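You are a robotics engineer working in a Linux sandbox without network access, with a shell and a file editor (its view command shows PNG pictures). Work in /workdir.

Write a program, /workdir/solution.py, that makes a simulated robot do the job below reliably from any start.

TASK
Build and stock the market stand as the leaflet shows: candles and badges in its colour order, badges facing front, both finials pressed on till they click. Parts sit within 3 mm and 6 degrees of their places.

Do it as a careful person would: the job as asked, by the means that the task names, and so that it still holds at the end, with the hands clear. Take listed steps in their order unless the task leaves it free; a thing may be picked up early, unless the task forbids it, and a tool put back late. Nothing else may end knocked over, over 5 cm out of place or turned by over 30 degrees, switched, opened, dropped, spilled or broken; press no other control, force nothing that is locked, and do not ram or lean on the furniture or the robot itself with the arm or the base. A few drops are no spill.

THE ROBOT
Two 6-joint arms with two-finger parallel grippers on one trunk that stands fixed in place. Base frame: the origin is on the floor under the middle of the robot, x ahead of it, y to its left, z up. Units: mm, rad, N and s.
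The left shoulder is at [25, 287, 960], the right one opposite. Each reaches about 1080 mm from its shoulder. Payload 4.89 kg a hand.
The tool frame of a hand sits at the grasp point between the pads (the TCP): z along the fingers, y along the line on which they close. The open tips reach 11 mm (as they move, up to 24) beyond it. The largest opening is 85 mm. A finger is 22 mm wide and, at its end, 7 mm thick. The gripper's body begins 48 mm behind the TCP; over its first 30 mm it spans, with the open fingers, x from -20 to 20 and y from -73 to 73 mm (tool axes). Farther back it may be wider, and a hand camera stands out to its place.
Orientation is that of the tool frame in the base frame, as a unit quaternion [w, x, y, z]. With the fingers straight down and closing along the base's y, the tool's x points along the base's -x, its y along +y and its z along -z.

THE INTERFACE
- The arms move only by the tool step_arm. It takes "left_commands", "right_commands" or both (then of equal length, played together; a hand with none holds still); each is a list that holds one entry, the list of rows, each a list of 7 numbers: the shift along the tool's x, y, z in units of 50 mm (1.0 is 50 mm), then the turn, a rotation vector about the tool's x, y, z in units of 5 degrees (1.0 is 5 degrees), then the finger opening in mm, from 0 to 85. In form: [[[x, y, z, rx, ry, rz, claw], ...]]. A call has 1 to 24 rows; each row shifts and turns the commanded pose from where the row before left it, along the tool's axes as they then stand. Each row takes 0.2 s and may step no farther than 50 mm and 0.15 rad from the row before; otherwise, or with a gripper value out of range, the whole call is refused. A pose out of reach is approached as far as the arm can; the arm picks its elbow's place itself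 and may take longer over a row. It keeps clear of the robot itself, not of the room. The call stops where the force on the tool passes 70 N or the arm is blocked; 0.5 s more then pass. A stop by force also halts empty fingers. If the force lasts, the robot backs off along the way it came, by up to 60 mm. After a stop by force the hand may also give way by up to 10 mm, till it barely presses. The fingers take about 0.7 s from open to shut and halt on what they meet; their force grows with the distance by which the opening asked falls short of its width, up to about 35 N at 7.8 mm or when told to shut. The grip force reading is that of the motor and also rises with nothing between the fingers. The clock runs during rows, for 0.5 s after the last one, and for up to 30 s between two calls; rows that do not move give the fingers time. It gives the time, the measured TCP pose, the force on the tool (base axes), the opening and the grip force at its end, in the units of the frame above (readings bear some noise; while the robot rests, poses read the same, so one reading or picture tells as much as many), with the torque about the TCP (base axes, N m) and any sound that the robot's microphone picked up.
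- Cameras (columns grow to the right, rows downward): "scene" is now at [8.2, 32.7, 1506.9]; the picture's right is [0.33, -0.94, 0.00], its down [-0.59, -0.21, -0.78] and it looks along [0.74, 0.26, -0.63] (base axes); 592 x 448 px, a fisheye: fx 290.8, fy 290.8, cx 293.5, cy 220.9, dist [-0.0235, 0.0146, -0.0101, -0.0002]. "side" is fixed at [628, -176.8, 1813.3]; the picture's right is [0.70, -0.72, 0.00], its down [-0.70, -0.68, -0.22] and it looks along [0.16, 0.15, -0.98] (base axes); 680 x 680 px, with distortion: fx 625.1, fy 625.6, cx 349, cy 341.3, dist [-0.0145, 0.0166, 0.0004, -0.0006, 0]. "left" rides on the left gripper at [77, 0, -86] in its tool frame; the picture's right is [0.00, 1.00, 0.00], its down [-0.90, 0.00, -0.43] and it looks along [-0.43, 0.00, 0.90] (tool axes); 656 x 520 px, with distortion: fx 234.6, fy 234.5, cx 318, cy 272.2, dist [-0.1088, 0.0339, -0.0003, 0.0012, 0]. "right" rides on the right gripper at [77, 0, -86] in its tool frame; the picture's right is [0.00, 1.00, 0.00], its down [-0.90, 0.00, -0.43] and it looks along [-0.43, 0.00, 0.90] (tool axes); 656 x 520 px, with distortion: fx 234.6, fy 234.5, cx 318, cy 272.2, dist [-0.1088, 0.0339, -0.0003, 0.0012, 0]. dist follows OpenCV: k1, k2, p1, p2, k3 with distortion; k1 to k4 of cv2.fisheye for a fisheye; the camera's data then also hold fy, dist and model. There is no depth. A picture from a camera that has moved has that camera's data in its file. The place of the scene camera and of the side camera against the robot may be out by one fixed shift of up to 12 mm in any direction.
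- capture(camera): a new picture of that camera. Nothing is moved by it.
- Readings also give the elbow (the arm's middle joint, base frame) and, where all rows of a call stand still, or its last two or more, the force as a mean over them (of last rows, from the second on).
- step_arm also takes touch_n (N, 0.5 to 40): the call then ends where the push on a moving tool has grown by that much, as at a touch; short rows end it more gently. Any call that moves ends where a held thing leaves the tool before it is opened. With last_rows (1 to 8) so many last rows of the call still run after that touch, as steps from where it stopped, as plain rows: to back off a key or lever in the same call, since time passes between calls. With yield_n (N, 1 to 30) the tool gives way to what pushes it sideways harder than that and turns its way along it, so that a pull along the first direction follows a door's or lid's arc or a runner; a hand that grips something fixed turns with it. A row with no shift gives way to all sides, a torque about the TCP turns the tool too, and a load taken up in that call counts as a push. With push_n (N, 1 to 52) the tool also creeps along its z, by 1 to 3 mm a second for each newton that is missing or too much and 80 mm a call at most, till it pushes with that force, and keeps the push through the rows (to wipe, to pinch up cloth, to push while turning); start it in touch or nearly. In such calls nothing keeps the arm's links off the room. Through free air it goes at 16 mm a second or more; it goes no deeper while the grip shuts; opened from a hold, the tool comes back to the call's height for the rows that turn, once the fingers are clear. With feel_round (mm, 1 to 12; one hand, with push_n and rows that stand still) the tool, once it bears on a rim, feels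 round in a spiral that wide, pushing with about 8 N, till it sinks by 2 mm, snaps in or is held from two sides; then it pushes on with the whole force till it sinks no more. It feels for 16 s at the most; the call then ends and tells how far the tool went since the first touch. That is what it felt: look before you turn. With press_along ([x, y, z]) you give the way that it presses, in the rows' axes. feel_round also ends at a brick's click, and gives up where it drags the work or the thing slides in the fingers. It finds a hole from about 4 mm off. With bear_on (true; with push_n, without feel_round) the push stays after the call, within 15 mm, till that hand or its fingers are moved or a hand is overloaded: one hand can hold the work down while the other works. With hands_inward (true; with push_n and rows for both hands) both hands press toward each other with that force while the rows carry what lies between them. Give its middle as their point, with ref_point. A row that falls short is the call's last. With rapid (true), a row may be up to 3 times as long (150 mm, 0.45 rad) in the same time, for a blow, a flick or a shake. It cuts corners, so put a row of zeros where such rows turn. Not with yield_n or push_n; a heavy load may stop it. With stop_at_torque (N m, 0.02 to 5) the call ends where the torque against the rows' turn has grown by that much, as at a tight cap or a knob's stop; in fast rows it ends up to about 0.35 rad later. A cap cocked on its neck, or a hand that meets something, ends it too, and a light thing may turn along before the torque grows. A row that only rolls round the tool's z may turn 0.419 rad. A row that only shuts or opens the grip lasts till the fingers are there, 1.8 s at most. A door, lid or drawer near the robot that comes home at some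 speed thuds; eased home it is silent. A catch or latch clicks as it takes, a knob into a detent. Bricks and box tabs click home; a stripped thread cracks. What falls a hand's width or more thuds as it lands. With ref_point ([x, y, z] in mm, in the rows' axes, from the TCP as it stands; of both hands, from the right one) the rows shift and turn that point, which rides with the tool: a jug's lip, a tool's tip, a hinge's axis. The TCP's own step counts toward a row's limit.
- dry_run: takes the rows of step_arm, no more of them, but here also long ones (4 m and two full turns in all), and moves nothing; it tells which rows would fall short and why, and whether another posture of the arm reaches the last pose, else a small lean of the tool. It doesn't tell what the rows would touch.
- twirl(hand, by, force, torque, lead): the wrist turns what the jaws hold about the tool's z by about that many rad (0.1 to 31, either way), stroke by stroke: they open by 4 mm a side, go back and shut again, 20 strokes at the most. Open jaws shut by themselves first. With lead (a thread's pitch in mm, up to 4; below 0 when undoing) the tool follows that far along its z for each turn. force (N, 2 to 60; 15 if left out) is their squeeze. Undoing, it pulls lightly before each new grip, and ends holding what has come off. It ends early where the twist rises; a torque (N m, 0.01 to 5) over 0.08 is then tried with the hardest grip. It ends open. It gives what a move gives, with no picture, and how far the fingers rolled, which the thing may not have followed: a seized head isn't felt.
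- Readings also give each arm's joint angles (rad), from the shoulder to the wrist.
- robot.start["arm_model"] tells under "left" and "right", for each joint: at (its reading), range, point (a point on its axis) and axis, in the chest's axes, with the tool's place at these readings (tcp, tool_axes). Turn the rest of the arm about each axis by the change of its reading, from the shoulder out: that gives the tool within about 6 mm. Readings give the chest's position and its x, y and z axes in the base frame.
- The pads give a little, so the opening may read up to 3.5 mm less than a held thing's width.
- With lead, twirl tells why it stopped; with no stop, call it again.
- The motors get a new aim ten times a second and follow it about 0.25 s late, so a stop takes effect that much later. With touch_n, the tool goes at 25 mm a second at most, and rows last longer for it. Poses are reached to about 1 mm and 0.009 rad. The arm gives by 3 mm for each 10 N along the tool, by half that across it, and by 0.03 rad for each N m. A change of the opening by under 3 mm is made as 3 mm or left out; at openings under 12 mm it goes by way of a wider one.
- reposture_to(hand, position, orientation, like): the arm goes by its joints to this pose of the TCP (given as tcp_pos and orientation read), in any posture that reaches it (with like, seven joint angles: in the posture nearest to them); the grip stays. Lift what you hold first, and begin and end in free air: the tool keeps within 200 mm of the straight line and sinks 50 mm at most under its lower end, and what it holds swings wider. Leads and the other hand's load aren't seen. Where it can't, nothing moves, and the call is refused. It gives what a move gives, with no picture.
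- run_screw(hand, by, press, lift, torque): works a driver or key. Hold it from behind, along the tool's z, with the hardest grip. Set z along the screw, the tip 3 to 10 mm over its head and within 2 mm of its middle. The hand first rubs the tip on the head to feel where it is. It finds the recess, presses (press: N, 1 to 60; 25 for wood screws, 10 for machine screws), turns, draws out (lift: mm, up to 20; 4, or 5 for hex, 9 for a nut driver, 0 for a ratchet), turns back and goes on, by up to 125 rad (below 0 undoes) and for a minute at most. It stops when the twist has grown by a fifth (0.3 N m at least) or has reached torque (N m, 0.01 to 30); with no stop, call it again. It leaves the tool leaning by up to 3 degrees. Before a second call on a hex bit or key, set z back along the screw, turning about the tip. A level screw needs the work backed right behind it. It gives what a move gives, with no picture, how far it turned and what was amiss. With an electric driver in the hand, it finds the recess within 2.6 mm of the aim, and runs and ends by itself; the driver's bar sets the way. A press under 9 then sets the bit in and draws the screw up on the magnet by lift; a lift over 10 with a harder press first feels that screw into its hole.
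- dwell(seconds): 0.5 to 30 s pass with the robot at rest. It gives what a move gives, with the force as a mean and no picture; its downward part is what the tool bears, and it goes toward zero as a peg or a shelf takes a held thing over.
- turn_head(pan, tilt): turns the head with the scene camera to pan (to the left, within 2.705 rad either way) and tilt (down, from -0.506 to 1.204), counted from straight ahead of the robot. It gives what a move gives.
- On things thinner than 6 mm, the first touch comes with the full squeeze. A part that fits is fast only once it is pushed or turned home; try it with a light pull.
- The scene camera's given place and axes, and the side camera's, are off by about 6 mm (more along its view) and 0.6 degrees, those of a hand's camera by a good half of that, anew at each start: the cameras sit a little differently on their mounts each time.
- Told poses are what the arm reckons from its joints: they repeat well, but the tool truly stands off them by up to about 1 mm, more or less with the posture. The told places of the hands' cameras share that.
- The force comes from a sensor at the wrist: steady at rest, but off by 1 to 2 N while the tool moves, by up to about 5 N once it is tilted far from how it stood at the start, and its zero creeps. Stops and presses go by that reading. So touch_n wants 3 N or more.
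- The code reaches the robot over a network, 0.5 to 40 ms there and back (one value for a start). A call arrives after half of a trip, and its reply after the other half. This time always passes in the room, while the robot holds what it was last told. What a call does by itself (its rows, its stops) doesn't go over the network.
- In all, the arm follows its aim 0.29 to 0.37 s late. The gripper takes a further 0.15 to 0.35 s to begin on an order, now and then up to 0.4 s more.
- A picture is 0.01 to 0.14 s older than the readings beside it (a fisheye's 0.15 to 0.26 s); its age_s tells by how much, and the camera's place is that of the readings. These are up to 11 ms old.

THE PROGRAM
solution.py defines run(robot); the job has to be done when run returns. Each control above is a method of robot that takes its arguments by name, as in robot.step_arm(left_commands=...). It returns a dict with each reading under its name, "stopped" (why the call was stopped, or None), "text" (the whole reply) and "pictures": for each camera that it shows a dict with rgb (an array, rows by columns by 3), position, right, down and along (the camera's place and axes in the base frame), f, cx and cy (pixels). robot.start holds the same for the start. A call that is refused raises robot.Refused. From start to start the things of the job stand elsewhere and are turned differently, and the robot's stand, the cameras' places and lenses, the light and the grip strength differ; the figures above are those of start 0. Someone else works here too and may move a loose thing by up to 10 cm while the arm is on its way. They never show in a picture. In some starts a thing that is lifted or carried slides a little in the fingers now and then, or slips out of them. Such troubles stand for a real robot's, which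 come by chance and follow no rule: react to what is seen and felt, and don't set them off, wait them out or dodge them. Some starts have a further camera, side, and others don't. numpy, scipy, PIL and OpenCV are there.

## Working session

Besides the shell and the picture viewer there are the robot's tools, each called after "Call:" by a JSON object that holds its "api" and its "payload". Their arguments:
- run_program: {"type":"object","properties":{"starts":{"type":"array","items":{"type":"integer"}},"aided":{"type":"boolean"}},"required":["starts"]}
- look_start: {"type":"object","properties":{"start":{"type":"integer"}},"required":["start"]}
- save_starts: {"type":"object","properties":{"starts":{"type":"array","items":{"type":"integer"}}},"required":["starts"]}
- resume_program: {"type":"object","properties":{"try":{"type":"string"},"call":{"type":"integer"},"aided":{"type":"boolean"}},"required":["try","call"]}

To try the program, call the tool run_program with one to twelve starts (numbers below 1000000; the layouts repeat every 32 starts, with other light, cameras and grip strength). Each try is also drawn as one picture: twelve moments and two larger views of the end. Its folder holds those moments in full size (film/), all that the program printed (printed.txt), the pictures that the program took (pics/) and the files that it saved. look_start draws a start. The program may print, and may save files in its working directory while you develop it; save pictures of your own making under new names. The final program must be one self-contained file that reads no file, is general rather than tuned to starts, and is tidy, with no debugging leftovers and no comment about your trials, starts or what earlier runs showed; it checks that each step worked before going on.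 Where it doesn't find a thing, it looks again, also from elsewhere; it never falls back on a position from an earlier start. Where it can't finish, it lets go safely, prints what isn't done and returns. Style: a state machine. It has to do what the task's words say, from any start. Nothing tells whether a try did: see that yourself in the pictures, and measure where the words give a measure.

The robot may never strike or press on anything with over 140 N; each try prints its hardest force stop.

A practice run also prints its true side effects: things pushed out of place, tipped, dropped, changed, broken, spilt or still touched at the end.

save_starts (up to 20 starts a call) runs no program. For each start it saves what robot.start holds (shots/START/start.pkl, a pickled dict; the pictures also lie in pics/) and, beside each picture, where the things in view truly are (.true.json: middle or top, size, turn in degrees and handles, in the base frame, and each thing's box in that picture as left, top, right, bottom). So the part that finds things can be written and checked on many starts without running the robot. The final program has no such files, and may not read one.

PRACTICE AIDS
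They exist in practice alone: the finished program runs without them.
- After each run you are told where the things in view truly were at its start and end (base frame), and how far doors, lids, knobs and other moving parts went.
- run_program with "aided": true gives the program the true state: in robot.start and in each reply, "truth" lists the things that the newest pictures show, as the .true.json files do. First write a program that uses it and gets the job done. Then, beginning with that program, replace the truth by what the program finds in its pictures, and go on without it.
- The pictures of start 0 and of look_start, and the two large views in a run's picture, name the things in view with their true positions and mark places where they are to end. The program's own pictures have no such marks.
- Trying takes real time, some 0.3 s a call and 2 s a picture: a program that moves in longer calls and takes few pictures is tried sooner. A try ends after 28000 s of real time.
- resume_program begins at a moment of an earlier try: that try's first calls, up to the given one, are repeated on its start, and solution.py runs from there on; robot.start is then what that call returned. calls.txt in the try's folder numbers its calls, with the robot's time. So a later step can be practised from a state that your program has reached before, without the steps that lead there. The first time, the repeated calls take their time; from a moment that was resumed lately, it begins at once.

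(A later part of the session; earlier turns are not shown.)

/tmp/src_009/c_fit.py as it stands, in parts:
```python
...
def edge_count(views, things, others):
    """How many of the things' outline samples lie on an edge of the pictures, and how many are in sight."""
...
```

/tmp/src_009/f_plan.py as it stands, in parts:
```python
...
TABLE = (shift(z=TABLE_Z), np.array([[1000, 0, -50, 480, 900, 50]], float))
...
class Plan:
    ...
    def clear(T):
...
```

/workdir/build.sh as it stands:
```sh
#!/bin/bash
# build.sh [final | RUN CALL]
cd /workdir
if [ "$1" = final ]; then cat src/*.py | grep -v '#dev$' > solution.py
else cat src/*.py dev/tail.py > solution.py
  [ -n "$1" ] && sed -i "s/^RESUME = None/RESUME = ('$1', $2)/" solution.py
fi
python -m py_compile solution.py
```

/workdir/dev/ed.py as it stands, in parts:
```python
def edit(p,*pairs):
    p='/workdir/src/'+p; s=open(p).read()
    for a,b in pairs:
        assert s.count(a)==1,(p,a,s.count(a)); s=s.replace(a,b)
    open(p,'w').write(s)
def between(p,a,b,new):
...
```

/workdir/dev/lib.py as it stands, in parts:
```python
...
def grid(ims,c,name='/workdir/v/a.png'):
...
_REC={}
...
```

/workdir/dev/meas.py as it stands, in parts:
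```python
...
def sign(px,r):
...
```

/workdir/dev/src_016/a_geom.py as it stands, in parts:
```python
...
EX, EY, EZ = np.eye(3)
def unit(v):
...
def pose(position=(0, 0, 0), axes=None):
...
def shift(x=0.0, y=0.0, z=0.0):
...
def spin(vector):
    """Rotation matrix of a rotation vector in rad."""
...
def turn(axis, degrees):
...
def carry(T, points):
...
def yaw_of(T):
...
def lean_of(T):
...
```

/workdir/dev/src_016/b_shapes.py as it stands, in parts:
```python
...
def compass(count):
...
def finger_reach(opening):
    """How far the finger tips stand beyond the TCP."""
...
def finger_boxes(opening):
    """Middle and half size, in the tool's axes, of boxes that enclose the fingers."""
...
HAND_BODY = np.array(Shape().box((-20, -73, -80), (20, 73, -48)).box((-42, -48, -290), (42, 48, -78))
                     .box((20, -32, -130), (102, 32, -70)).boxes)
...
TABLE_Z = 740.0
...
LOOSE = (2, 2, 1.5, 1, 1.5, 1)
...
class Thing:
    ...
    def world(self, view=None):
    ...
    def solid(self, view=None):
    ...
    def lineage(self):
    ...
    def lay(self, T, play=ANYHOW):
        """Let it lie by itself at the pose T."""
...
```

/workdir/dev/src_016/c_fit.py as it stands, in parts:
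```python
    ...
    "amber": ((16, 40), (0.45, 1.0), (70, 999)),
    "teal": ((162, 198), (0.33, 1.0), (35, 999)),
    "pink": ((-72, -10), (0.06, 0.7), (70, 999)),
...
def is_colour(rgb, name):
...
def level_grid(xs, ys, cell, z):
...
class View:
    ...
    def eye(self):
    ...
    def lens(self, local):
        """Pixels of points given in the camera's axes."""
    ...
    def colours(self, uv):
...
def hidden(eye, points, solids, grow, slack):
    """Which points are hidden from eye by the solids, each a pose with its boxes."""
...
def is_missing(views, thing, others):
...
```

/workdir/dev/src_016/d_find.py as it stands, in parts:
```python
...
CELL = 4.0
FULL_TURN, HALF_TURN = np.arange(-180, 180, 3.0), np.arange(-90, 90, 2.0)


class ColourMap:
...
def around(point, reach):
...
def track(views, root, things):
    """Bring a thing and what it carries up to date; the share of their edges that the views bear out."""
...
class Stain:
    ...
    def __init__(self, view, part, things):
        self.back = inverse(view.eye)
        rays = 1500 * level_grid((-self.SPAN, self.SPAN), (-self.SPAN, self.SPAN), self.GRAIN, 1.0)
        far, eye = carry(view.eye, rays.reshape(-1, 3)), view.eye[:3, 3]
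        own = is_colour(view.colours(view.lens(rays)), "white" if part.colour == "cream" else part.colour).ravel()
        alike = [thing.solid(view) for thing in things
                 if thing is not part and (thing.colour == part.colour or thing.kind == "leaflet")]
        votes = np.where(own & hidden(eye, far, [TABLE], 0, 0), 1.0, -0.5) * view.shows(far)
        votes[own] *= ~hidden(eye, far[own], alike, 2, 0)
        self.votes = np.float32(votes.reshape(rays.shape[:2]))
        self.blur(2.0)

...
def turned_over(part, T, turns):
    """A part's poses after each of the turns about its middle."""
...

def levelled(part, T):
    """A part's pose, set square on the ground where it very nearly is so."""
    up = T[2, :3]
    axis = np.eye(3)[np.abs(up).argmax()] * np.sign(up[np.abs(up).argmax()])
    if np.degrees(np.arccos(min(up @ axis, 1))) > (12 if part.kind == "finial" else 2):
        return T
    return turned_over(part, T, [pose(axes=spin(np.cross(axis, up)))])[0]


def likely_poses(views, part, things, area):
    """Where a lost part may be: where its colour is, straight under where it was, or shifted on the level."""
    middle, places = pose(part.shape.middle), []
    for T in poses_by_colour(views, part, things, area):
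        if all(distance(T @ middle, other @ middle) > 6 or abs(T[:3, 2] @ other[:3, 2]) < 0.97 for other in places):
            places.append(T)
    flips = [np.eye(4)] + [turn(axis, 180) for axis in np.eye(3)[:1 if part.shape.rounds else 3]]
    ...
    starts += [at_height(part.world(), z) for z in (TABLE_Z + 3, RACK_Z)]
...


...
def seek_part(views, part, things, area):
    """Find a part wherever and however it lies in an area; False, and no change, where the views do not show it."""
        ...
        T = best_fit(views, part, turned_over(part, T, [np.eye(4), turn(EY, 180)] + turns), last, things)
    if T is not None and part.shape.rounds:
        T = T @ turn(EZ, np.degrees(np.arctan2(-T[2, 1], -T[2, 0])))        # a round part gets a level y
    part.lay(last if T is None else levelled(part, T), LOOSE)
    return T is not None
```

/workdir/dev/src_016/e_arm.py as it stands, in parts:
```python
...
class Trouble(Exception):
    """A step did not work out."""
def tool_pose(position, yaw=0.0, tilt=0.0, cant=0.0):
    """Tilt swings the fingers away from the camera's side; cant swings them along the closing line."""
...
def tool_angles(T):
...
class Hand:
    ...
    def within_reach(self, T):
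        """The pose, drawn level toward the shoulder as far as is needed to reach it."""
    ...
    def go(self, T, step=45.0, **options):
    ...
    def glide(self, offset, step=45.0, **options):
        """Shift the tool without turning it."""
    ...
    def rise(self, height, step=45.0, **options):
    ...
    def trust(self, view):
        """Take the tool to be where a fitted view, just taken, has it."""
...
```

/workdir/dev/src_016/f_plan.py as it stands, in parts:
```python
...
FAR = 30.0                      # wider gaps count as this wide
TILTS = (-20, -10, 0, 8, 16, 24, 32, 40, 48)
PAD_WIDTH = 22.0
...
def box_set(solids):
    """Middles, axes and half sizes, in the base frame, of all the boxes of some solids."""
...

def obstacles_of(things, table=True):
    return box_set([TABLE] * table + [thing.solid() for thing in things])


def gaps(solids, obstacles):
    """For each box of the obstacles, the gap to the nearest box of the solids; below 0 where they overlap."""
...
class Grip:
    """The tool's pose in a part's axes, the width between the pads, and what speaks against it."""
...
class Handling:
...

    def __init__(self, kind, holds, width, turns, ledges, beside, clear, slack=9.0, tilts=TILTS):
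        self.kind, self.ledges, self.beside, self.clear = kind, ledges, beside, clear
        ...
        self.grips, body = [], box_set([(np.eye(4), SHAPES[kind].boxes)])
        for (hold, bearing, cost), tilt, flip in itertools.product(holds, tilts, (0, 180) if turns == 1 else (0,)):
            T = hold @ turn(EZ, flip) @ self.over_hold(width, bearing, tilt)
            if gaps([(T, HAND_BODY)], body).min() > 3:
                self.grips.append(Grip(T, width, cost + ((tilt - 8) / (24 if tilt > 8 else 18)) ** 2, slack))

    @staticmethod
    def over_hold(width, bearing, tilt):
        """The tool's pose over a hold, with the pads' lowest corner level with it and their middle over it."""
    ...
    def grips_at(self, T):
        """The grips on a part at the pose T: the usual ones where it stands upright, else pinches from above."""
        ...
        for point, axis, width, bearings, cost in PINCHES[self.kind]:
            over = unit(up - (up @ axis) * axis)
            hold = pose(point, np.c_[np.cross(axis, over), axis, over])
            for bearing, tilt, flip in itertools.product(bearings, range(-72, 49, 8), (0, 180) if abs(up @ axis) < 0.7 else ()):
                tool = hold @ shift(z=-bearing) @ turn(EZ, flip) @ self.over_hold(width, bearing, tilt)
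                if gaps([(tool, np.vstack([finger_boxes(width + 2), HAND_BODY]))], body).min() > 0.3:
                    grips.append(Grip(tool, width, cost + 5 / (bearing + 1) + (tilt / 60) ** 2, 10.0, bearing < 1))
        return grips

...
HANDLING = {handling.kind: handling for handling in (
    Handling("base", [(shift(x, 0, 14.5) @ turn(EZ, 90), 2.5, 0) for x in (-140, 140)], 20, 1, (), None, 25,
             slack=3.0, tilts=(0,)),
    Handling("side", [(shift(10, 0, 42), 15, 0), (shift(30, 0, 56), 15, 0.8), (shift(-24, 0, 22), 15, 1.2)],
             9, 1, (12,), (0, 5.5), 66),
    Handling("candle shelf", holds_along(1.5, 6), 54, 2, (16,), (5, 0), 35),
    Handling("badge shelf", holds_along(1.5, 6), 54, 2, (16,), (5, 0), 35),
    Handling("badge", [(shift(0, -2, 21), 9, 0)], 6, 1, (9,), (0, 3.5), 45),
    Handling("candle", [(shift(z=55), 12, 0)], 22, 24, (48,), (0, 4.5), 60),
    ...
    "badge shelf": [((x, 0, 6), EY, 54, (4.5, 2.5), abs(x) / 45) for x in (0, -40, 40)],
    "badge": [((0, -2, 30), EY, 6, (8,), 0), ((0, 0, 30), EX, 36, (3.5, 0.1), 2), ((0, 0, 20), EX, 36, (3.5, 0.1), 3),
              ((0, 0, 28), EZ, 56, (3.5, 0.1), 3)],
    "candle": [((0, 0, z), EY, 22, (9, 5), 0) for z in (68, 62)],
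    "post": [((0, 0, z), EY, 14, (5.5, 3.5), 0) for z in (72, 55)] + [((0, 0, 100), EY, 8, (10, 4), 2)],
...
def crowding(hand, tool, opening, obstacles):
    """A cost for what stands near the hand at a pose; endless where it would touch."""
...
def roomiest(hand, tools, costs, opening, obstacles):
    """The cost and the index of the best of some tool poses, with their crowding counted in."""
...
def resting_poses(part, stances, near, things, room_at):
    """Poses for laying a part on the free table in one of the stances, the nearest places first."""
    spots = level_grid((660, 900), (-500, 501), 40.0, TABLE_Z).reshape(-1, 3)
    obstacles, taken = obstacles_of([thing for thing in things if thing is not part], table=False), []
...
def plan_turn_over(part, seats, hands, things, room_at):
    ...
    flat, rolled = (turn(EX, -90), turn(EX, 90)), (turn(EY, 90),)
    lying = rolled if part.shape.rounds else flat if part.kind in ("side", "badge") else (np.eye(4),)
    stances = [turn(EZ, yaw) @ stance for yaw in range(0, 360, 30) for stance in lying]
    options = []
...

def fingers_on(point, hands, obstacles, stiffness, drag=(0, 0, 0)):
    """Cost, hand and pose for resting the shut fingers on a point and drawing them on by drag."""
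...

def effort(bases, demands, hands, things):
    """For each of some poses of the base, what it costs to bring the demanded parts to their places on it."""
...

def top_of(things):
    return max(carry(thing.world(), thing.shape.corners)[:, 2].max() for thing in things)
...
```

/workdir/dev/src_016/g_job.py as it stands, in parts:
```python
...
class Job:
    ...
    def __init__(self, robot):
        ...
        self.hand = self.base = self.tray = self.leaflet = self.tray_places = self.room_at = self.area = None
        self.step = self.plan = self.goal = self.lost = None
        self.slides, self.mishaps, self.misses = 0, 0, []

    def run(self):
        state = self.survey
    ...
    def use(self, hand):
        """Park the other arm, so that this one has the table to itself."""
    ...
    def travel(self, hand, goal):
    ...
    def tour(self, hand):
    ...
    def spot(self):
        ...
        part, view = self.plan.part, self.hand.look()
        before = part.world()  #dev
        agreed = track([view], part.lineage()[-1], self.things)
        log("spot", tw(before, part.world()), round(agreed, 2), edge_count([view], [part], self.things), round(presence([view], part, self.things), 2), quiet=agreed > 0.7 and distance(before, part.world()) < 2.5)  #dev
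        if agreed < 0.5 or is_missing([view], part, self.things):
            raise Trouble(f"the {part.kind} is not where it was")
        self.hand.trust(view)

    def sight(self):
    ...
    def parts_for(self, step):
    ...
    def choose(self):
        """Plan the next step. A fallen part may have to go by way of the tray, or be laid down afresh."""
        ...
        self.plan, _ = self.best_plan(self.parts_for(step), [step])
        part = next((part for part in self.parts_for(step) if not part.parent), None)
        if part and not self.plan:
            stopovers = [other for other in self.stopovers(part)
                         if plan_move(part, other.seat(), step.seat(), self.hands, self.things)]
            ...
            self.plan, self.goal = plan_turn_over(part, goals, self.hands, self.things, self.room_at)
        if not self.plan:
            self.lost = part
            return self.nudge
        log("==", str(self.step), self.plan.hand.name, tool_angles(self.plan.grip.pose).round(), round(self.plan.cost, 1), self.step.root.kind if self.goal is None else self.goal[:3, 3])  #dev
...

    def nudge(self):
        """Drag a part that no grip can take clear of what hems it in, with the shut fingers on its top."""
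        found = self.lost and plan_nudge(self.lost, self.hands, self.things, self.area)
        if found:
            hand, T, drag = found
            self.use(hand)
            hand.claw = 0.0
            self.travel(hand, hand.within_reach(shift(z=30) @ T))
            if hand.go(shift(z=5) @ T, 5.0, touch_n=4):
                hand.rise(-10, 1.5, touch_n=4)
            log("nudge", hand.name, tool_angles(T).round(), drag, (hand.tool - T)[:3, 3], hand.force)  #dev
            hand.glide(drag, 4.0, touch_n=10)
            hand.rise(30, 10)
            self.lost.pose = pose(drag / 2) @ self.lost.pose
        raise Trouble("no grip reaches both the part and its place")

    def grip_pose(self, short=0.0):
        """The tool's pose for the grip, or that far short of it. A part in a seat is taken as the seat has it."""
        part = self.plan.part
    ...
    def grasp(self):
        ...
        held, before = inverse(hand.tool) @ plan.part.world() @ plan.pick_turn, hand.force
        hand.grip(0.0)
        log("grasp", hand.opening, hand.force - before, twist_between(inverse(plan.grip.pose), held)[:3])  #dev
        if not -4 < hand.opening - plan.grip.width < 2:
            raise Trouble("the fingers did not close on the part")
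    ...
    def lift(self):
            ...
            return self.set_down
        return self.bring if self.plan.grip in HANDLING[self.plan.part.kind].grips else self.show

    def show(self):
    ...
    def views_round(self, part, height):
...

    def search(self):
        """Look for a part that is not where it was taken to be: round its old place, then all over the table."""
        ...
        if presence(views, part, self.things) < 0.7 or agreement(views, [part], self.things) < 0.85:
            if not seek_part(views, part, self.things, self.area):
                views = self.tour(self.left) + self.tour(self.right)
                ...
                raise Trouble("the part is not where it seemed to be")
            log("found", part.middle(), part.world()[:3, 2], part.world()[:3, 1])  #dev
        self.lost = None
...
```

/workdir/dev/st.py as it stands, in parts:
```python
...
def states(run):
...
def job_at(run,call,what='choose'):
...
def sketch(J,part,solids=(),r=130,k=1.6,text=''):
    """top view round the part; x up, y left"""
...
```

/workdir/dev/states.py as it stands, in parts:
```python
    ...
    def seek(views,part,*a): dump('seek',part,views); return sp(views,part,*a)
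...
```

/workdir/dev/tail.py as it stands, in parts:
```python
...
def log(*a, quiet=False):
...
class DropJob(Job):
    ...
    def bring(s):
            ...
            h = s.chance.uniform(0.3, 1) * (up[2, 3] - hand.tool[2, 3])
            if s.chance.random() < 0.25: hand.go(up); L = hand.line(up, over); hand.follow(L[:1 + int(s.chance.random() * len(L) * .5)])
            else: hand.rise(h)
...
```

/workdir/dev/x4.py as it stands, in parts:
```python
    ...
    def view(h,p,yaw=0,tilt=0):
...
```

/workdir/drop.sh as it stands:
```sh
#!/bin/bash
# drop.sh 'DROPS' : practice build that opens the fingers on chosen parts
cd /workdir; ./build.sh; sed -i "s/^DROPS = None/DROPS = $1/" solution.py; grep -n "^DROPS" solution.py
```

```bash
cd /workdir; cat > /tmp/e1.py <<'EOF'
exec(open('/workdir/dev/ed.py').read())
edit('f_plan.py',
("clear, slack=9.0, tilts=TILTS):","clear, slacks=(9,), tilts=TILTS):"),
("""        for (hold, bearing, cost), tilt, flip in itertools.product(holds, tilts, (0, 180) if turns == 1 else (0,)):
            T = hold @ turn(EZ, flip) @ self.over_hold(width, bearing, tilt)
            if gaps([(T, HAND_BODY)], body).min() > 3:
                self.grips.append(Grip(T, width, cost + ((tilt - 8) / (24 if tilt > 8 else 18)) ** 2, slack))
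""","""        for (hold, bearing, cost), tilt, flip in itertools.product(holds, tilts, (0, 180) if turns == 1 else (0,)):
            T = hold @ turn(EZ, flip) @ self.over_hold(width, bearing, tilt)
            cost += ((tilt - 8) / (24 if tilt > 8 else 18)) ** 2
            if gaps([(T, HAND_BODY)], body).min() > 3:
                self.grips += [Grip(T, width, cost + 2 * (slacks[0] - slack), slack) for slack in slacks]
"""),
("slack=3.0, tilts=(0,))","slacks=(3,), tilts=(0,))"),
("(9,), (0, 3.5), 45),","(9,), (0, 3.5), 45, slacks=(9, 5.5)),"),
("""            over = unit(up - (up @ axis) * axis)
            hold = pose(point, np.c_[np.cross(axis, over), axis, over])
            for bearing, tilt, flip in itertools.product(bearings, range(-72, 49, 8), (0, 180) if abs(up @ axis) < 0.7 else ()):
                tool = hold @ shift(z=-bearing) @ turn(EZ, flip) @ self.over_hold(width, bearing, tilt)
                if gaps([(tool, np.vstack([finger_boxes(width + 2), HAND_BODY]))], body).min() > 0.3:
                    grips.append(Grip(tool, width, cost + 5 / (bearing + 1) + (tilt / 60) ** 2, 10.0, bearing < 1))
""","""            if abs(up @ axis) > 0.7:
                continue
            over = unit(up - (up @ axis) * axis)
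            hold = pose(point, np.c_[np.cross(axis, over), axis, over])
            for bearing, tilt, flip in itertools.product(bearings, range(-72, 49, 8), (0, 180)):
                tool = hold @ shift(z=-bearing) @ turn(EZ, flip) @ self.over_hold(width, bearing, tilt)
                grounded = bearing < 1          # then only the pads' corners get a hold, so the tool has to tilt
                awkward = cost + 5 / (bearing + 1) + (tilt / 60) ** 2 + (grounded and abs(tilt) < 12)
                fits = gaps([(tool, np.vstack([finger_boxes(width + 2), HAND_BODY]))], body).min() > 0.3
                if fits and (tilt or not grounded):
                    grips.append(Grip(tool, width, awkward, 10.0, grounded))
"""),
("""    "badge": [((0, -2, 30), EY, 6, (8,), 0), ((0, 0, 30), EX, 36, (3.5, 0.1), 2), ((0, 0, 20), EX, 36, (3.5, 0.1), 3),
              ((0, 0, 28), EZ, 56, (3.5, 0.1), 3)],
""","""    "badge": [((0, -2, 30), EY, 6, (8,), 0), ((0, 0, 28), EZ, 56, (3.5, 0.1), 4)]
             + [((0, 0, z), EX, 36, (3.5, 0.1), 2 + abs(z - 30) / 8) for z in (30, 20, 40)],
"""),
("""    lying = rolled if part.shape.rounds else flat if part.kind in ("side", "badge") else (np.eye(4),)
""","""    lying = {"side": flat, "badge": flat, "post": rolled, "candle": rolled, "finial": rolled}.get(part.kind, ())
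    lying += () if part.kind in ("side", "badge", "post") else (np.eye(4),)
"""),
("level_grid((660, 900), (-500, 501), 40.0, TABLE_Z)","level_grid((660, 900), (-460, 461), 40.0, TABLE_Z)"),
)
between('f_plan.py','def fingers_on(','def effort(','''def fingers_at(point, yaw, tilt):
    """The tool's pose with the middle of the shut fingers' tips at a point."""
    return tool_pose(point, yaw, tilt) @ shift(z=-finger_reach(0))


def plan_press(part, hands, things):
    """The hand and the pose with which the shut fingers rest on top of a part."""
    boxes, obstacles = part.shape.boxes, obstacles_of(things, but=part)
    top = carry(part.world(), max(boxes[:, :3] + boxes[:, 3:] * EZ, key=lambda point: point[2]))
    yaws, tilts = np.array(list(itertools.product(range(-180, 180, 15), range(0, 40, 5)))).T
    tools = np.array([fingers_at(top, yaw, tilt) for yaw, tilt in zip(yaws, tilts)])
    options = {hand: roomiest(hand, tools, hand.strain(shift(z=12) @ tools) + (tilts / 6) ** 2, 0, obstacles)
               for hand in hands}
    hand = min(options, key=options.get)
    if options[hand][0] == np.inf:
        raise Trouble("no hand reaches the top of the part")
    return hand, tools[options[hand][1]]


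def ways_clear(part, hands, obstacles, area):
    """For each level way along which a hemmed-in part is free to go, the cost of its best shift and that shift."""
    (T, boxes), (middles, axes, halves), handling = part.solid(), obstacles, HANDLING[part.kind]
    rising = middles[:, 2] + (np.abs(axes[..., 2]) * halves).sum(1) > floor_of(part) + 4
    grips = handling.grips_at(T)[::3]
    tools = T @ np.array([grip.pose for grip in grips]).reshape(-1, 4, 4)
    for way in compass(16):
        rooms, options = [], []
        for drag in np.arange(0, 73, 6.0)[:, None] * way:
            rooms.append(gaps([(pose(drag) @ T, boxes)], obstacles)[rising])
            on_table = all(low + 50 < at < high - 50 for at, (low, high) in zip(part.middle() + drag, area))
            if (rooms[-1] < np.minimum(rooms[0], 0) - 2).any() or (len(rooms) > 1 and not on_table):
                break
            if len(rooms) > 2:
                options.append((((FAR - rooms[-1]) ** 2).sum() / 200 + np.linalg.norm(drag) / 40, drag))
        if options:
            cost, drag = min(options, key=lambda option: option[0])
            picks = [grip.cost + strain + crowding(hand, tool, grip.opening, obstacles) for hand in hands
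                     for grip, tool, strain in zip(grips, pose(drag) @ tools, hand.strain(pose(drag) @ tools))
                     if strain < np.inf]
            yield cost + min(picks + [30]), drag


def plan_nudge(part, hands, things, area, whim):
    """How the shut fingers push a hemmed-in part clear, or roll it by its top: hand, pose, further sinking and shift.

    The larger the whim, the more the choice of the way is left to chance.
    """
    obstacles, body = obstacles_of(things, but=part), box_set([part.solid()])
    chance, foot = np.random.default_rng(whim), (*part.middle()[:2], floor_of(part) + 2.8)
    ways = [(cost + 3 * whim * chance.random(), drag) for cost, drag in ways_clear(part, hands, obstacles, area)]
    for _, drag in sorted(ways, key=lambda option: option[0]):
        heading, options = np.degrees(np.arctan2(drag[1], drag[0])), []
        modes = [(-unit(drag), 0)] + [(EZ, 9)] * bool(part.shape.rounds)
        for yaw, tilt, (back, sinking) in itertools.product(range(0, 360, 45), range(-45, 46, 15), modes):
            T = shift(z=PAD_WIDTH / 2 * np.sin(np.radians(abs(tilt)))) @ fingers_at(foot, heading + yaw, tilt)
            while gaps([(pose(-2 * back) @ T, finger_boxes(0))], body).min() < 0.5:
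                T = pose(2 * back) @ T
            path = np.array([shift(z=25) @ T] + [pose(share * drag) @ T for share in (0, 0.5, 1)])
            for hand in hands:
                cost = hand.strain(path).max() + (tilt / 30) ** 2 + yaw % 90 / 15 + sinking
                if cost < np.inf:
                    cost += max(crowding(hand, tool, 0, obstacles) for tool in path)
                options += [(cost, hand, T, sinking, drag)] * bool(cost < np.inf)
        if options:
            return min(options, key=lambda option: option[0])[1:]
    return None


''')
edit('f_plan.py',
("""def obstacles_of(things, table=True):
    return box_set([TABLE] * table + [thing.solid() for thing in things])
""","""def obstacles_of(things, but=None, table=True):
    return box_set([TABLE] * table + [thing.solid() for thing in things if thing is not but])
"""),
("""def top_of(things):""","""def floor_of(part):
    return carry(part.world(), part.shape.corners)[:, 2].min()


def rest(part, things):
    \"\"\"Take a loose part to rest on the table, or on a thing under it, where it very nearly does so.\"\"\"
    middle, floor = part.middle(), floor_of(part)
    under = [thing for thing in things if thing is not part
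             and hidden(middle, np.array([(*middle[:2], floor - 3)]), [thing.solid()], 0, 0)[0]]
    lift = min((z - floor for z in [TABLE_Z] + [top_of([thing]) for thing in under]), key=abs)
    if abs(lift) < 3 and np.abs(part.pose[2, :3]).max() > 0.995:
        part.pose = shift(z=lift) @ part.pose


def top_of(things):"""))
import re,glob
for f in ('f_plan.py','g_job.py'):
    p='/workdir/src/'+f; s=open(p).read()
    s=re.sub(r'obstacles_of\(\[(\w+) for \1 in ((?:self\.)?things) if \1 is not ([\w.]+)\]',r'obstacles_of(\2, but=\3',s); open(p,'w').write(s)
edit('g_job.py',
("""        part = next((part for part in self.parts_for(step) if not part.parent), None)
        if part and not self.plan:
            stopovers""","""        part = min(self.parts_for(step), key=lambda part: bool(part.parent))
        if not self.plan:
            stopovers"""),
("""        if part and not self.plan:
            goals""","""        if not self.plan:
            goals"""),
("""            self.lost = part
            return self.nudge""","""            self.lost = None if part.parent else part
            return self.nudge"""),
("""        hand.grip(0.0)
        log("grasp\"""","""        if plan.grip.grounded:          # fingers that miss a flat part must not shut against the ground
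            hand.grip(plan.grip.width - 3)
        if not plan.grip.grounded or hand.opening > plan.grip.width - 1.5:
            hand.grip(0.0)
        log("grasp\""""),
("if not -4 < hand.opening - plan.grip.width < 2:","if hand.claw or not -4 < hand.opening - plan.grip.width < 2:"),
("""        return self.bring if self.plan.grip in HANDLING[self.plan.part.kind].grips else self.show
""","""        grip = self.plan.grip           # a part held by the pads' corners creeps out of them till it is upright
        return self.bring if grip.grounded or grip in HANDLING[self.plan.part.kind].grips else self.show
"""),
("""        before = part.world()  #dev
        agreed = track([view], part.lineage()[-1], self.things)""","""        before = part.world()
        agreed = track([view], part.lineage()[-1], self.things)"""),
("""        if agreed < 0.5 or is_missing([view], part, self.things):
            raise Trouble(f"the {part.kind} is not where it was")
        self.hand.trust(view)
""","""        if agreed >= 0.5 and not is_missing([view], part, self.things):
            self.hand.trust(view)
        elif lean_of(before) > 6 and not part.parent and agreed > 0.25:
            part.pose = before          # the search saw this fallen part better than one close look does
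        else:
            raise Trouble(f"the {part.kind} is not where it was")
"""),
("""        self.lost = None
        if part in self.tray_places""","""        self.lost = None
        if not part.parent:
            rest(part, self.things)
        if part in self.tray_places"""),
)
between('g_job.py','    def nudge(self):','    def grip_pose(','''    def nudge(self):
        """Push a part that no grip can take clear of what hems it in."""
        found = self.lost and plan_nudge(self.lost, self.hands, self.things, self.area, self.mishaps)
        if found:
            hand, T, sinking, drag = found
            self.use(hand)
            hand.claw = 0.0
            self.travel(hand, hand.within_reach(shift(z=30) @ T))
            if hand.go(shift(z=5) @ T, 5.0, touch_n=4):
                hand.go(shift(z=-sinking) @ T, 1.5, touch_n=4)
            log("nudge", hand.name, tool_angles(T).round(), drag, sinking, (hand.tool - T)[:3, 3], hand.force)  #dev
            hand.glide(drag, 4.0, touch_n=6)
            self.lost.pose = pose((hand.tool - T)[:3, 3] * (1, 1, 0) / (2 if sinking else 1)) @ self.lost.pose
            hand.glide(-3 * unit(drag))
            hand.rise(30, 10)
        raise Trouble("no grip reaches both the part and its place")

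''')
EOF
python /tmp/e1.py; ./build.sh; grep -n "obstacles_of" src/*.py | cut -c1-150; cat /tmp/st?.txt
cat > /tmp/h4.py <<'EOF'
exec(open('/workdir/dev/st.py').read())
ims=[]
for run,call in [(152,880),(153,190),(153,670),(153,740),(154,570),(157,440),(157,680),(157,850),(157,1265)]+[(155,340),(155,940),(156,930)][:int(sys.argv[1])]:
    J,part=job_at(f'015_start{run}',call); t=time.time()
    if not part.parent: rest(part,J.things)
    nx=J.choose(); p=J.plan; S=[]
    if nx==J.nudge:
        n=plan_nudge(part,J.hands,J.things,J.area,1); txt='NONE'
        if n: h,T,sk,d=n; txt=f'nudge {h.name[0]} {tool_angles(T).round()[:2]} {sk}'; S=[(T,finger_boxes(0),(0,0,255)),(pose(d)@part.world(),part.shape.boxes,(255,255,255))]
    else:
        a=part.world()@p.pick_turn@p.grip.pose; S=[(a,finger_boxes(p.grip.opening),(0,0,0))]
        txt=('turn' if J.goal is not None else J.step.root.kind)+f' w{p.grip.width} l{180-lean_of(a):.0f} c{p.cost:.0f}'
    ims.append(sketch(J,part,S,text=f"{run}:{J.call} {txt} {time.time()-t:.0f}s",r=110,k=1.5))
grid(ims,3)
EOF
time python /tmp/h4.py 0
```

```text
src/f_plan.py:18:def obstacles_of(things, but=None, table=True):
src/f_plan.py:173:    obstacles = obstacles_of(things, but=part)
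src/f_plan.py:187:    obstacles, taken = obstacles_of(things, but=part, table=False), []
src/f_plan.py:223:    boxes, obstacles = part.shape.boxes, obstacles_of(things, but=part)
src/f_plan.py:263:    obstacles, body = obstacles_of(things, but=part), box_set([part.solid()])
src/f_plan.py:289:        obstacles = obstacles_of(things, but=part)
src/f_plan.py:329:    obstacles = obstacles_of([thing for thing in things if base not in thing.lineage()])
src/f_plan.py:354:    obstacles = obstacles_of(things, but=hand.load)
src/g_job.py:137:        obstacles = obstacles_of(self.things, but=hand.load)
src/g_job.py:149:        obstacles = obstacles_of(self.things, but=hand.load)
src/g_job.py:163:        hand, obstacles = self.hand, obstacles_of(self.things)
src/g_job.py:637:        handling, obstacles = HANDLING[part.kind], obstacles_of(self.things, but=part)
015_start152 44 {'calls': 1403, 't': 2138.2, 'pics': 290}
015_start154 78 {'calls': 1421, 't': 2288.6, 'pics': 374}
015_start156 47 {'calls': 1278, 't': 1905.4, 'pics': 271}
015_start153 48 {'calls': 1198, 't': 1907.8, 'pics': 289}
015_start157 65 {'calls': 1421, 't': 2307.8, 'pics': 363}
015_start155 49 {'calls': 3167, 't': 4139.1, 'pics': 488}
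real	1m9.825s
user	1m9.867s
sys	0m0.116s
```

View /workdir/v/a.png

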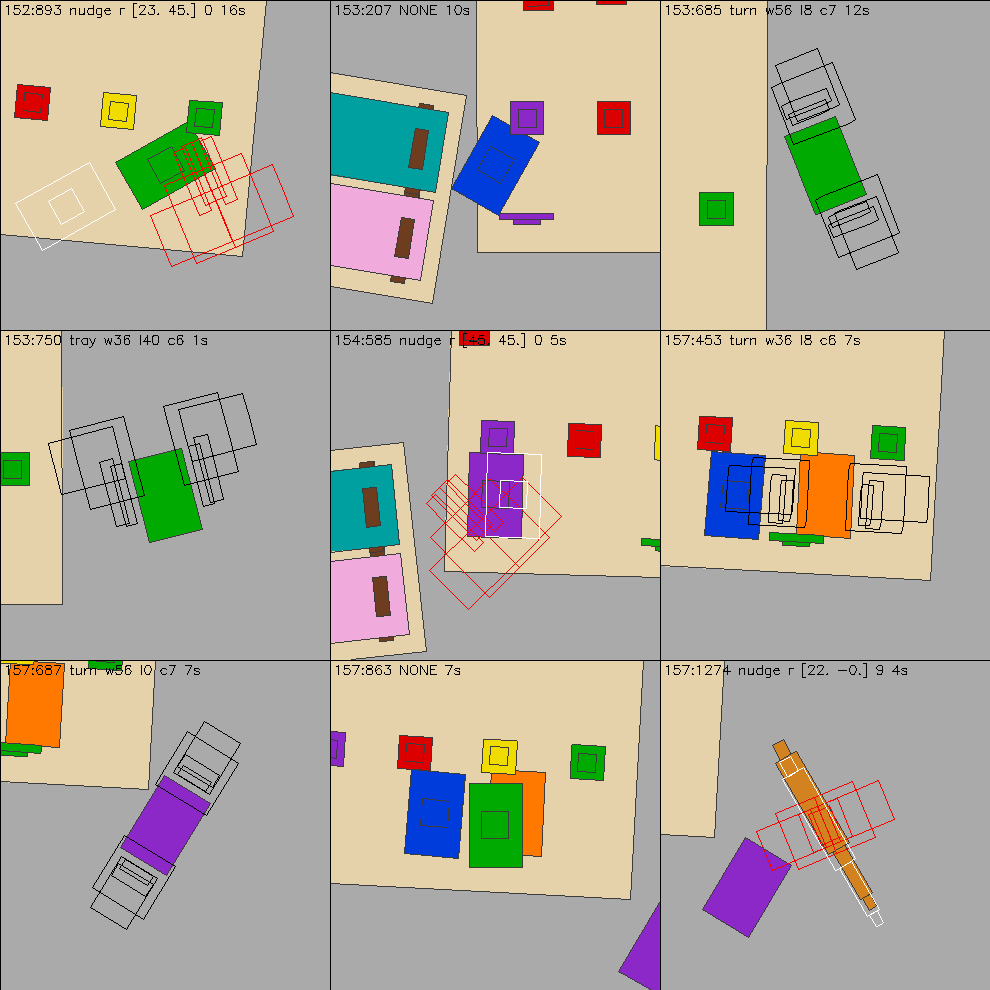

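```bash
cd /workdir; cat > /tmp/e2.py <<'EOF'
exec(open('/workdir/dev/ed.py').read())
between('d_find.py','def levelled(','def likely_poses(','''def levelled(part, T):
    """A part's pose, set square on the ground where it very nearly is so; a round part gets a level y."""
    if part.shape.rounds:
        T = T @ turn(EZ, np.degrees(np.arctan2(-T[2, 1], -T[2, 0])))
    up = T[2, :3]
    swing = np.cross(np.eye(3)[np.abs(up).argmax()] * np.sign(up[np.abs(up).argmax()]), up)
    if np.linalg.norm(swing) * np.ptp(part.shape.corners, axis=0).max() > (4 if part.kind == "finial" else 3):
        return T
    return turned_over(part, T, [pose(axes=spin(swing))])[0]


''')
edit('d_find.py',
("""    if T is not None and part.shape.rounds:
        T = T @ turn(EZ, np.degrees(np.arctan2(-T[2, 1], -T[2, 0])))        # a round part gets a level y
    part.lay(last if T is None else levelled(part, T), LOOSE)""","""    part.lay(last if T is None else T, LOOSE)"""))
edit('f_plan.py',("""    middle, floor = part.middle(), floor_of(part)
    under""","""    part.pose = levelled(part, part.pose)
    middle, floor = part.middle(), floor_of(part)
    under"""),("> 0.995:","> 0.9999:"))
EOF
python /tmp/e2.py; cat > /tmp/s1.py <<'EOF'
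exec(open('/workdir/dev/st.py').read())
ims=[]
for a in sys.argv[1:]:
    run,call=a.split(':'); J,part=job_at(f'015_start{run}',int(call),'seek'); print(J.call,part,len(J.seen),J.leaflet.pose[:3,3],yaw_of(J.leaflet.pose),np.array(J.area).ravel())
    for v in J.seen[:3]:
        im=np.uint8(np.clip(v.rgb[:,:,::-1],0,255)).copy(); own=is_colour(v.rgb,part.colour); im2=im.copy(); im2[own]=(255,0,255); ims.append(cv2.resize(np.vstack([im[:380],im2[:380]]),None,fx=.8,fy=.8))
grid(ims,3)
EOF
python /tmp/s1.py 154:283 154:1185
```

```text
300 orange badge 3 [1141.1  -28.3  740.8] -87.4733518101739 [ 676. 1276. -564.  668.]
1198 amber post 3 [1141.1  -28.3  740.8] -87.4733518101739 [ 676. 1276. -564.  668.]
```

View /workdir/v/a.png

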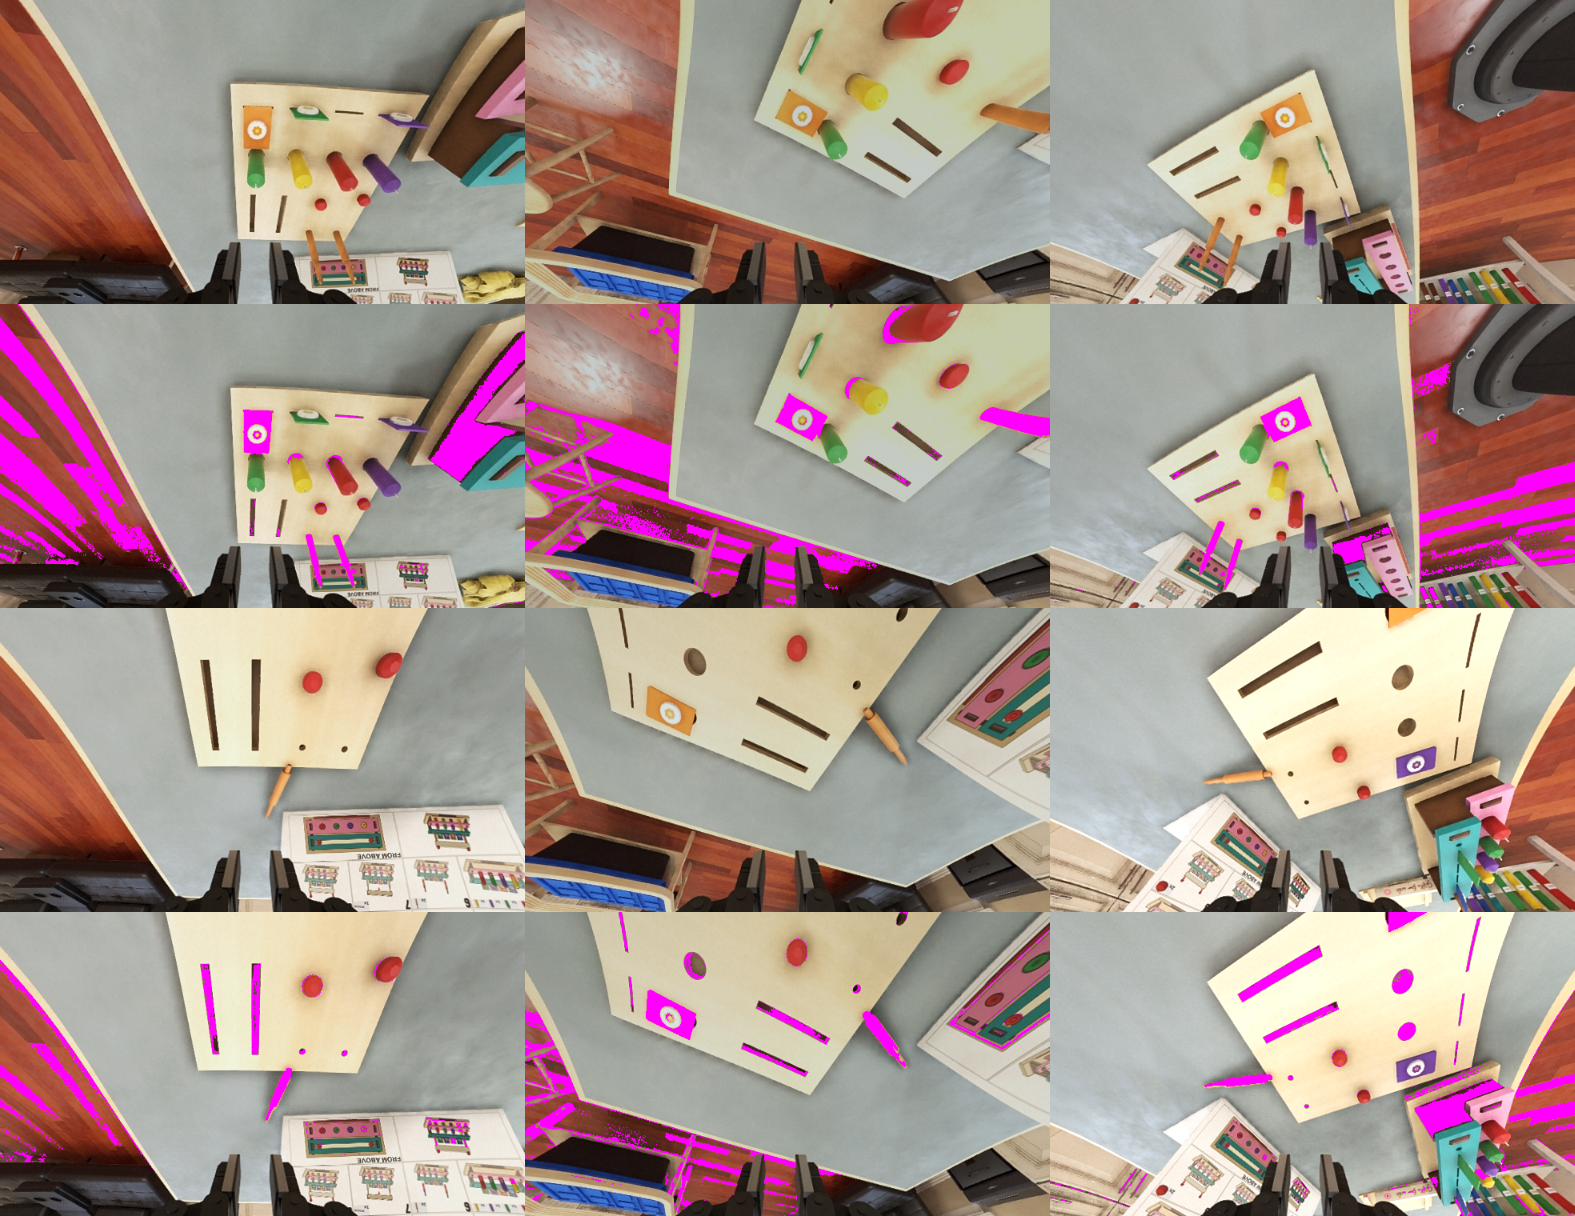

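```bash
cd /workdir; cat > /tmp/e3.py <<'EOF'
exec(open('/workdir/dev/ed.py').read())
edit('c_fit.py',("""    "teal": ((162""","""    "bright amber": ((14, 40), (0.45, 1.0), (135, 999)),
    "teal": ((162"""))
edit('d_find.py',
("""FULL_TURN, HALF_TURN = np.arange(-180, 180, 3.0), np.arange(-90, 90, 2.0)
""","""FULL_TURN, HALF_TURN = np.arange(-180, 180, 3.0), np.arange(-90, 90, 2.0)
TELLING = {"cream": "white", "amber": "bright amber", "orange": "bright amber"}       # shades that no wood has
"""),
("""        own = is_colour(view.colours(view.lens(rays)), "white" if part.colour == "cream" else part.colour).ravel()
        alike = [thing.solid(view) for thing in things
                 if thing is not part and (thing.colour == part.colour or thing.kind == "leaflet")]
""","""        shade = TELLING.get(part.colour, part.colour)
        own = is_colour(view.colours(view.lens(rays)), shade).ravel()
        alike = [thing.solid(view) for thing in things if thing is not part
                 and (TELLING.get(thing.colour, thing.colour) == shade or thing.kind == "leaflet")]
"""))
EOF
python /tmp/e3.py; cat > /tmp/s2.py <<'EOF'
exec(open('/workdir/dev/st.py').read())
for run in sys.argv[1:]:
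    run=f'015_start{run}'; last=-99; n=0
    for c in states(run)[0]:
        if c['what']=='seek' and c['things'][c['part']][1] in('orange','amber') and len(c['views'])<=3 and n<5:
            J,part=job_at(run,c['call'],'seek'); t=time.time(); was=part.middle(); n+=1
            ok=seek_part(J.seen,part,J.things,J.area); print(run,J.call,part,was.round(),ok,part.middle().round(),part.world()[:3,2],edge_count(J.seen,[part],J.things),round(time.time()-t),flush=True)
    _REC.clear()
EOF
export OMP_NUM_THREADS=1; (python /tmp/s2.py 154 152 153 > /tmp/o1.txt &) ; python /tmp/s2.py 157 155 156; sleep 20; cat /tmp/o1.txt
```

```text
015_start157 446 orange badge [ 760. -352.  915.] True [ 788. -355.  762.] [ 1.  -0.1 -0.2] (220, 226) 3
015_start157 1149 amber post [1001. -285.  888.] True [1000. -289.  807.] [-0.  0.  1.] (340, 372) 4
015_start157 1189 amber post [888. -61. 987.] True [878.  -9. 754.] [-0.5  0.9  0.1] (309, 351) 3
015_start155 354 orange badge [ 718. -296.  883.] True [ 744. -296.  759.] [1. 0. 0.] (247, 252) 4
015_start156 486 orange badge [ 756. -342.  916.] True [ 787. -344.  759.] [ 1. -0. -0.] (228, 231) 2
015_start156 1172 amber post [ 995. -227.  960.] True [ 996. -225.  807.] [-0. -0.  1.] (360, 376) 3
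015_start154 300 orange badge [ 801. -347.  828.] True [ 819. -347.  760.] [ 1. -0.  0.] (224, 236) 3
015_start154 322 orange badge [813. -94. 800.] True [ 818. -345.  757.] [-1.  0.  0.] (125, 153) 3
015_start154 347 orange badge [1033. -239.  807.] True [1018. -536.  781.] [-1.  -0.2 -0.2] (69, 88) 3
015_start154 1149 amber post [1031. -234.  954.] True [1102. -260.  753.] [ 1.  -0.2 -0.2] (349, 425) 3
015_start154 1198 amber post [ 975. -295.  747.] True [1103. -260.  752.] [ 1.  -0.2 -0.2] (357, 430) 3
015_start152 337 orange badge [ 726. -308.  907.] True [ 752. -307.  759.] [ 1.  -0.1  0. ] (221, 226) 3
015_start152 1321 amber post [ 975. -155.  883.] True [ 978. -149.  802.] [-0.  0.  1.] (192, 338) 3
015_start153 339 orange badge [ 706. -292.  868.] True [ 731. -293.  760.] [1.  0.1 0. ] (246, 248) 3
015_start153 1084 amber post [ 944. -168.  891.] True [ 947. -175.  805.] [-0.  0.  1.] (235, 344) 3
```

```bash
cd /workdir; cat > /tmp/e4.py <<'EOF'
exec(open('/workdir/dev/ed.py').read())
between('g_job.py','            if not seek_part(views, part, self.things, self.area):','            log("found"','''            if not (self.seek(views, part) or self.seek(self.tour(self.left) + self.tour(self.right), part)):
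                raise Trouble("the part is not to be seen")
''')
edit('g_job.py',("""    def search(self):""","""    def seek(self, views, part):
        \"\"\"Whether the views show the part somewhere on the table, and closer ones bear that out.\"\"\"
        return (seek_part(views, part, self.things, self.area)
                and seek_part(views + self.views_round(part, 880), part, self.things, around(part.middle(), 60)))

    def search(self):"""))
EOF
python /tmp/e4.py; ./build.sh; python dev/dl.py side,shelf,sign,finial,candle $(ls runs | grep ^014) | grep -vE "^[0-9]+ (red|yellow|green|purple) candle" | sed -E 's/ag \[[^]]*\]; //g; s/(g [0-9.]+) \[[^]]*\]/\1/g' | cut -c1-420; grep -h "slipped" runs/01[0-3]*/log.txt | wc -l; grep -E "slipped" runs/01[0-3]*/log.txt | cut -c6-90
```

```text
=== 014_start144
1160 red finial; found [925.8 -73.4 765.3] [0 0 1] [0.2 -1 0]; 1185==right [0 24 0] 2.8 base; g 19.1; verify; verify; 1220==right [0 16 0] 1.5 base; g 20.1; verify
=== 014_start145
1096 red finial; found [862.7 -222.6 764.1] [0 0 1] [0.1 -1 0]; 1124==right [0 8 0] 1.6 base; g 20.0; verify; verify; 1157==right [0 24 0] 2.6 base; g 19.6; verify; verify
=== 014_start146
948 red finial; found [916.2 -268.6 765.5] [0 0 1] [0.1 -1 0]; 975==right [0 24 0] 2.1 base; g 20.2; verify; verify; 1012==right [0 8 0] 1.4 base; g 20.2; verify; verify
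=== 014_start147
1069 red finial; found [859.9 -266.5 764.2] [0 0 1] [0.1 -1 0]; 1094==right [0 8 0] 1.7 base; g 20.1; verify; 1139==right [0 8 0] 1.8 base; g 19.5; verify; verify
=== 014_start148
=== 014_start149
=== 014_start150
1130 red finial; found [841.8 -172.6 764.7] [0 0 1] [0 -1 0]; 1160==right [0 8 0] 1.3 base; g 19.6; verify; verify; 1196==right [0 24 0] 2.6 base; g 19.6; verify; verify
=== 014_start151
5
011_start117/log.txt:[122 184s p28] TROUBLE bring the part slipped out of the fingers
013_start132/log.txt:[630 857s p117] TROUBLE bring the part slipped out of the finger
013_start133/log.txt:[124 184s p28] TROUBLE bring the part slipped out of the fingers
013_start133/log.txt:[759 1030s p131] TROUBLE bring the part slipped out of the finge
013_start141/log.txt:[255 352s p56] TROUBLE bring the part slipped out of the fingers
```

```bash
cd /workdir; sed -i 's/s.chance.random() < 0.25: hand.go(up)/s.chance.random() < 0.4: hand.go(up)/; s/len(L) \* \.5)/len(L) * .8)/' dev/tail.py; timeout 500 python /tmp/fake.py 2>&1 | tail -3; ./drop.sh '([[0,1,2,3],[4,5],[6],[7]], 8, [[14]])'
```

```text
[0 0s p0] verify [0. 0. 0. 0. 0. 0.] (0, 0) 1
[0 0s p0] inspect [(1.0, 1), (1.0, 1), (1.0, 1), (1.0, 1), (1.0, 1), (1.0, 1), (1.0, 1), (1.0, 1), (1.0, 1), (1.0, 1), (1.0, 1), (1.0, 1), (1.0, 1), (1.0, 1), (1.0, 1), (1.0, 1), (1.0, 1)]
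The stand is built and stocked.
2388:DROPS = ([[0,1,2,3],[4,5],[6],[7]], 8, [[14]])
```

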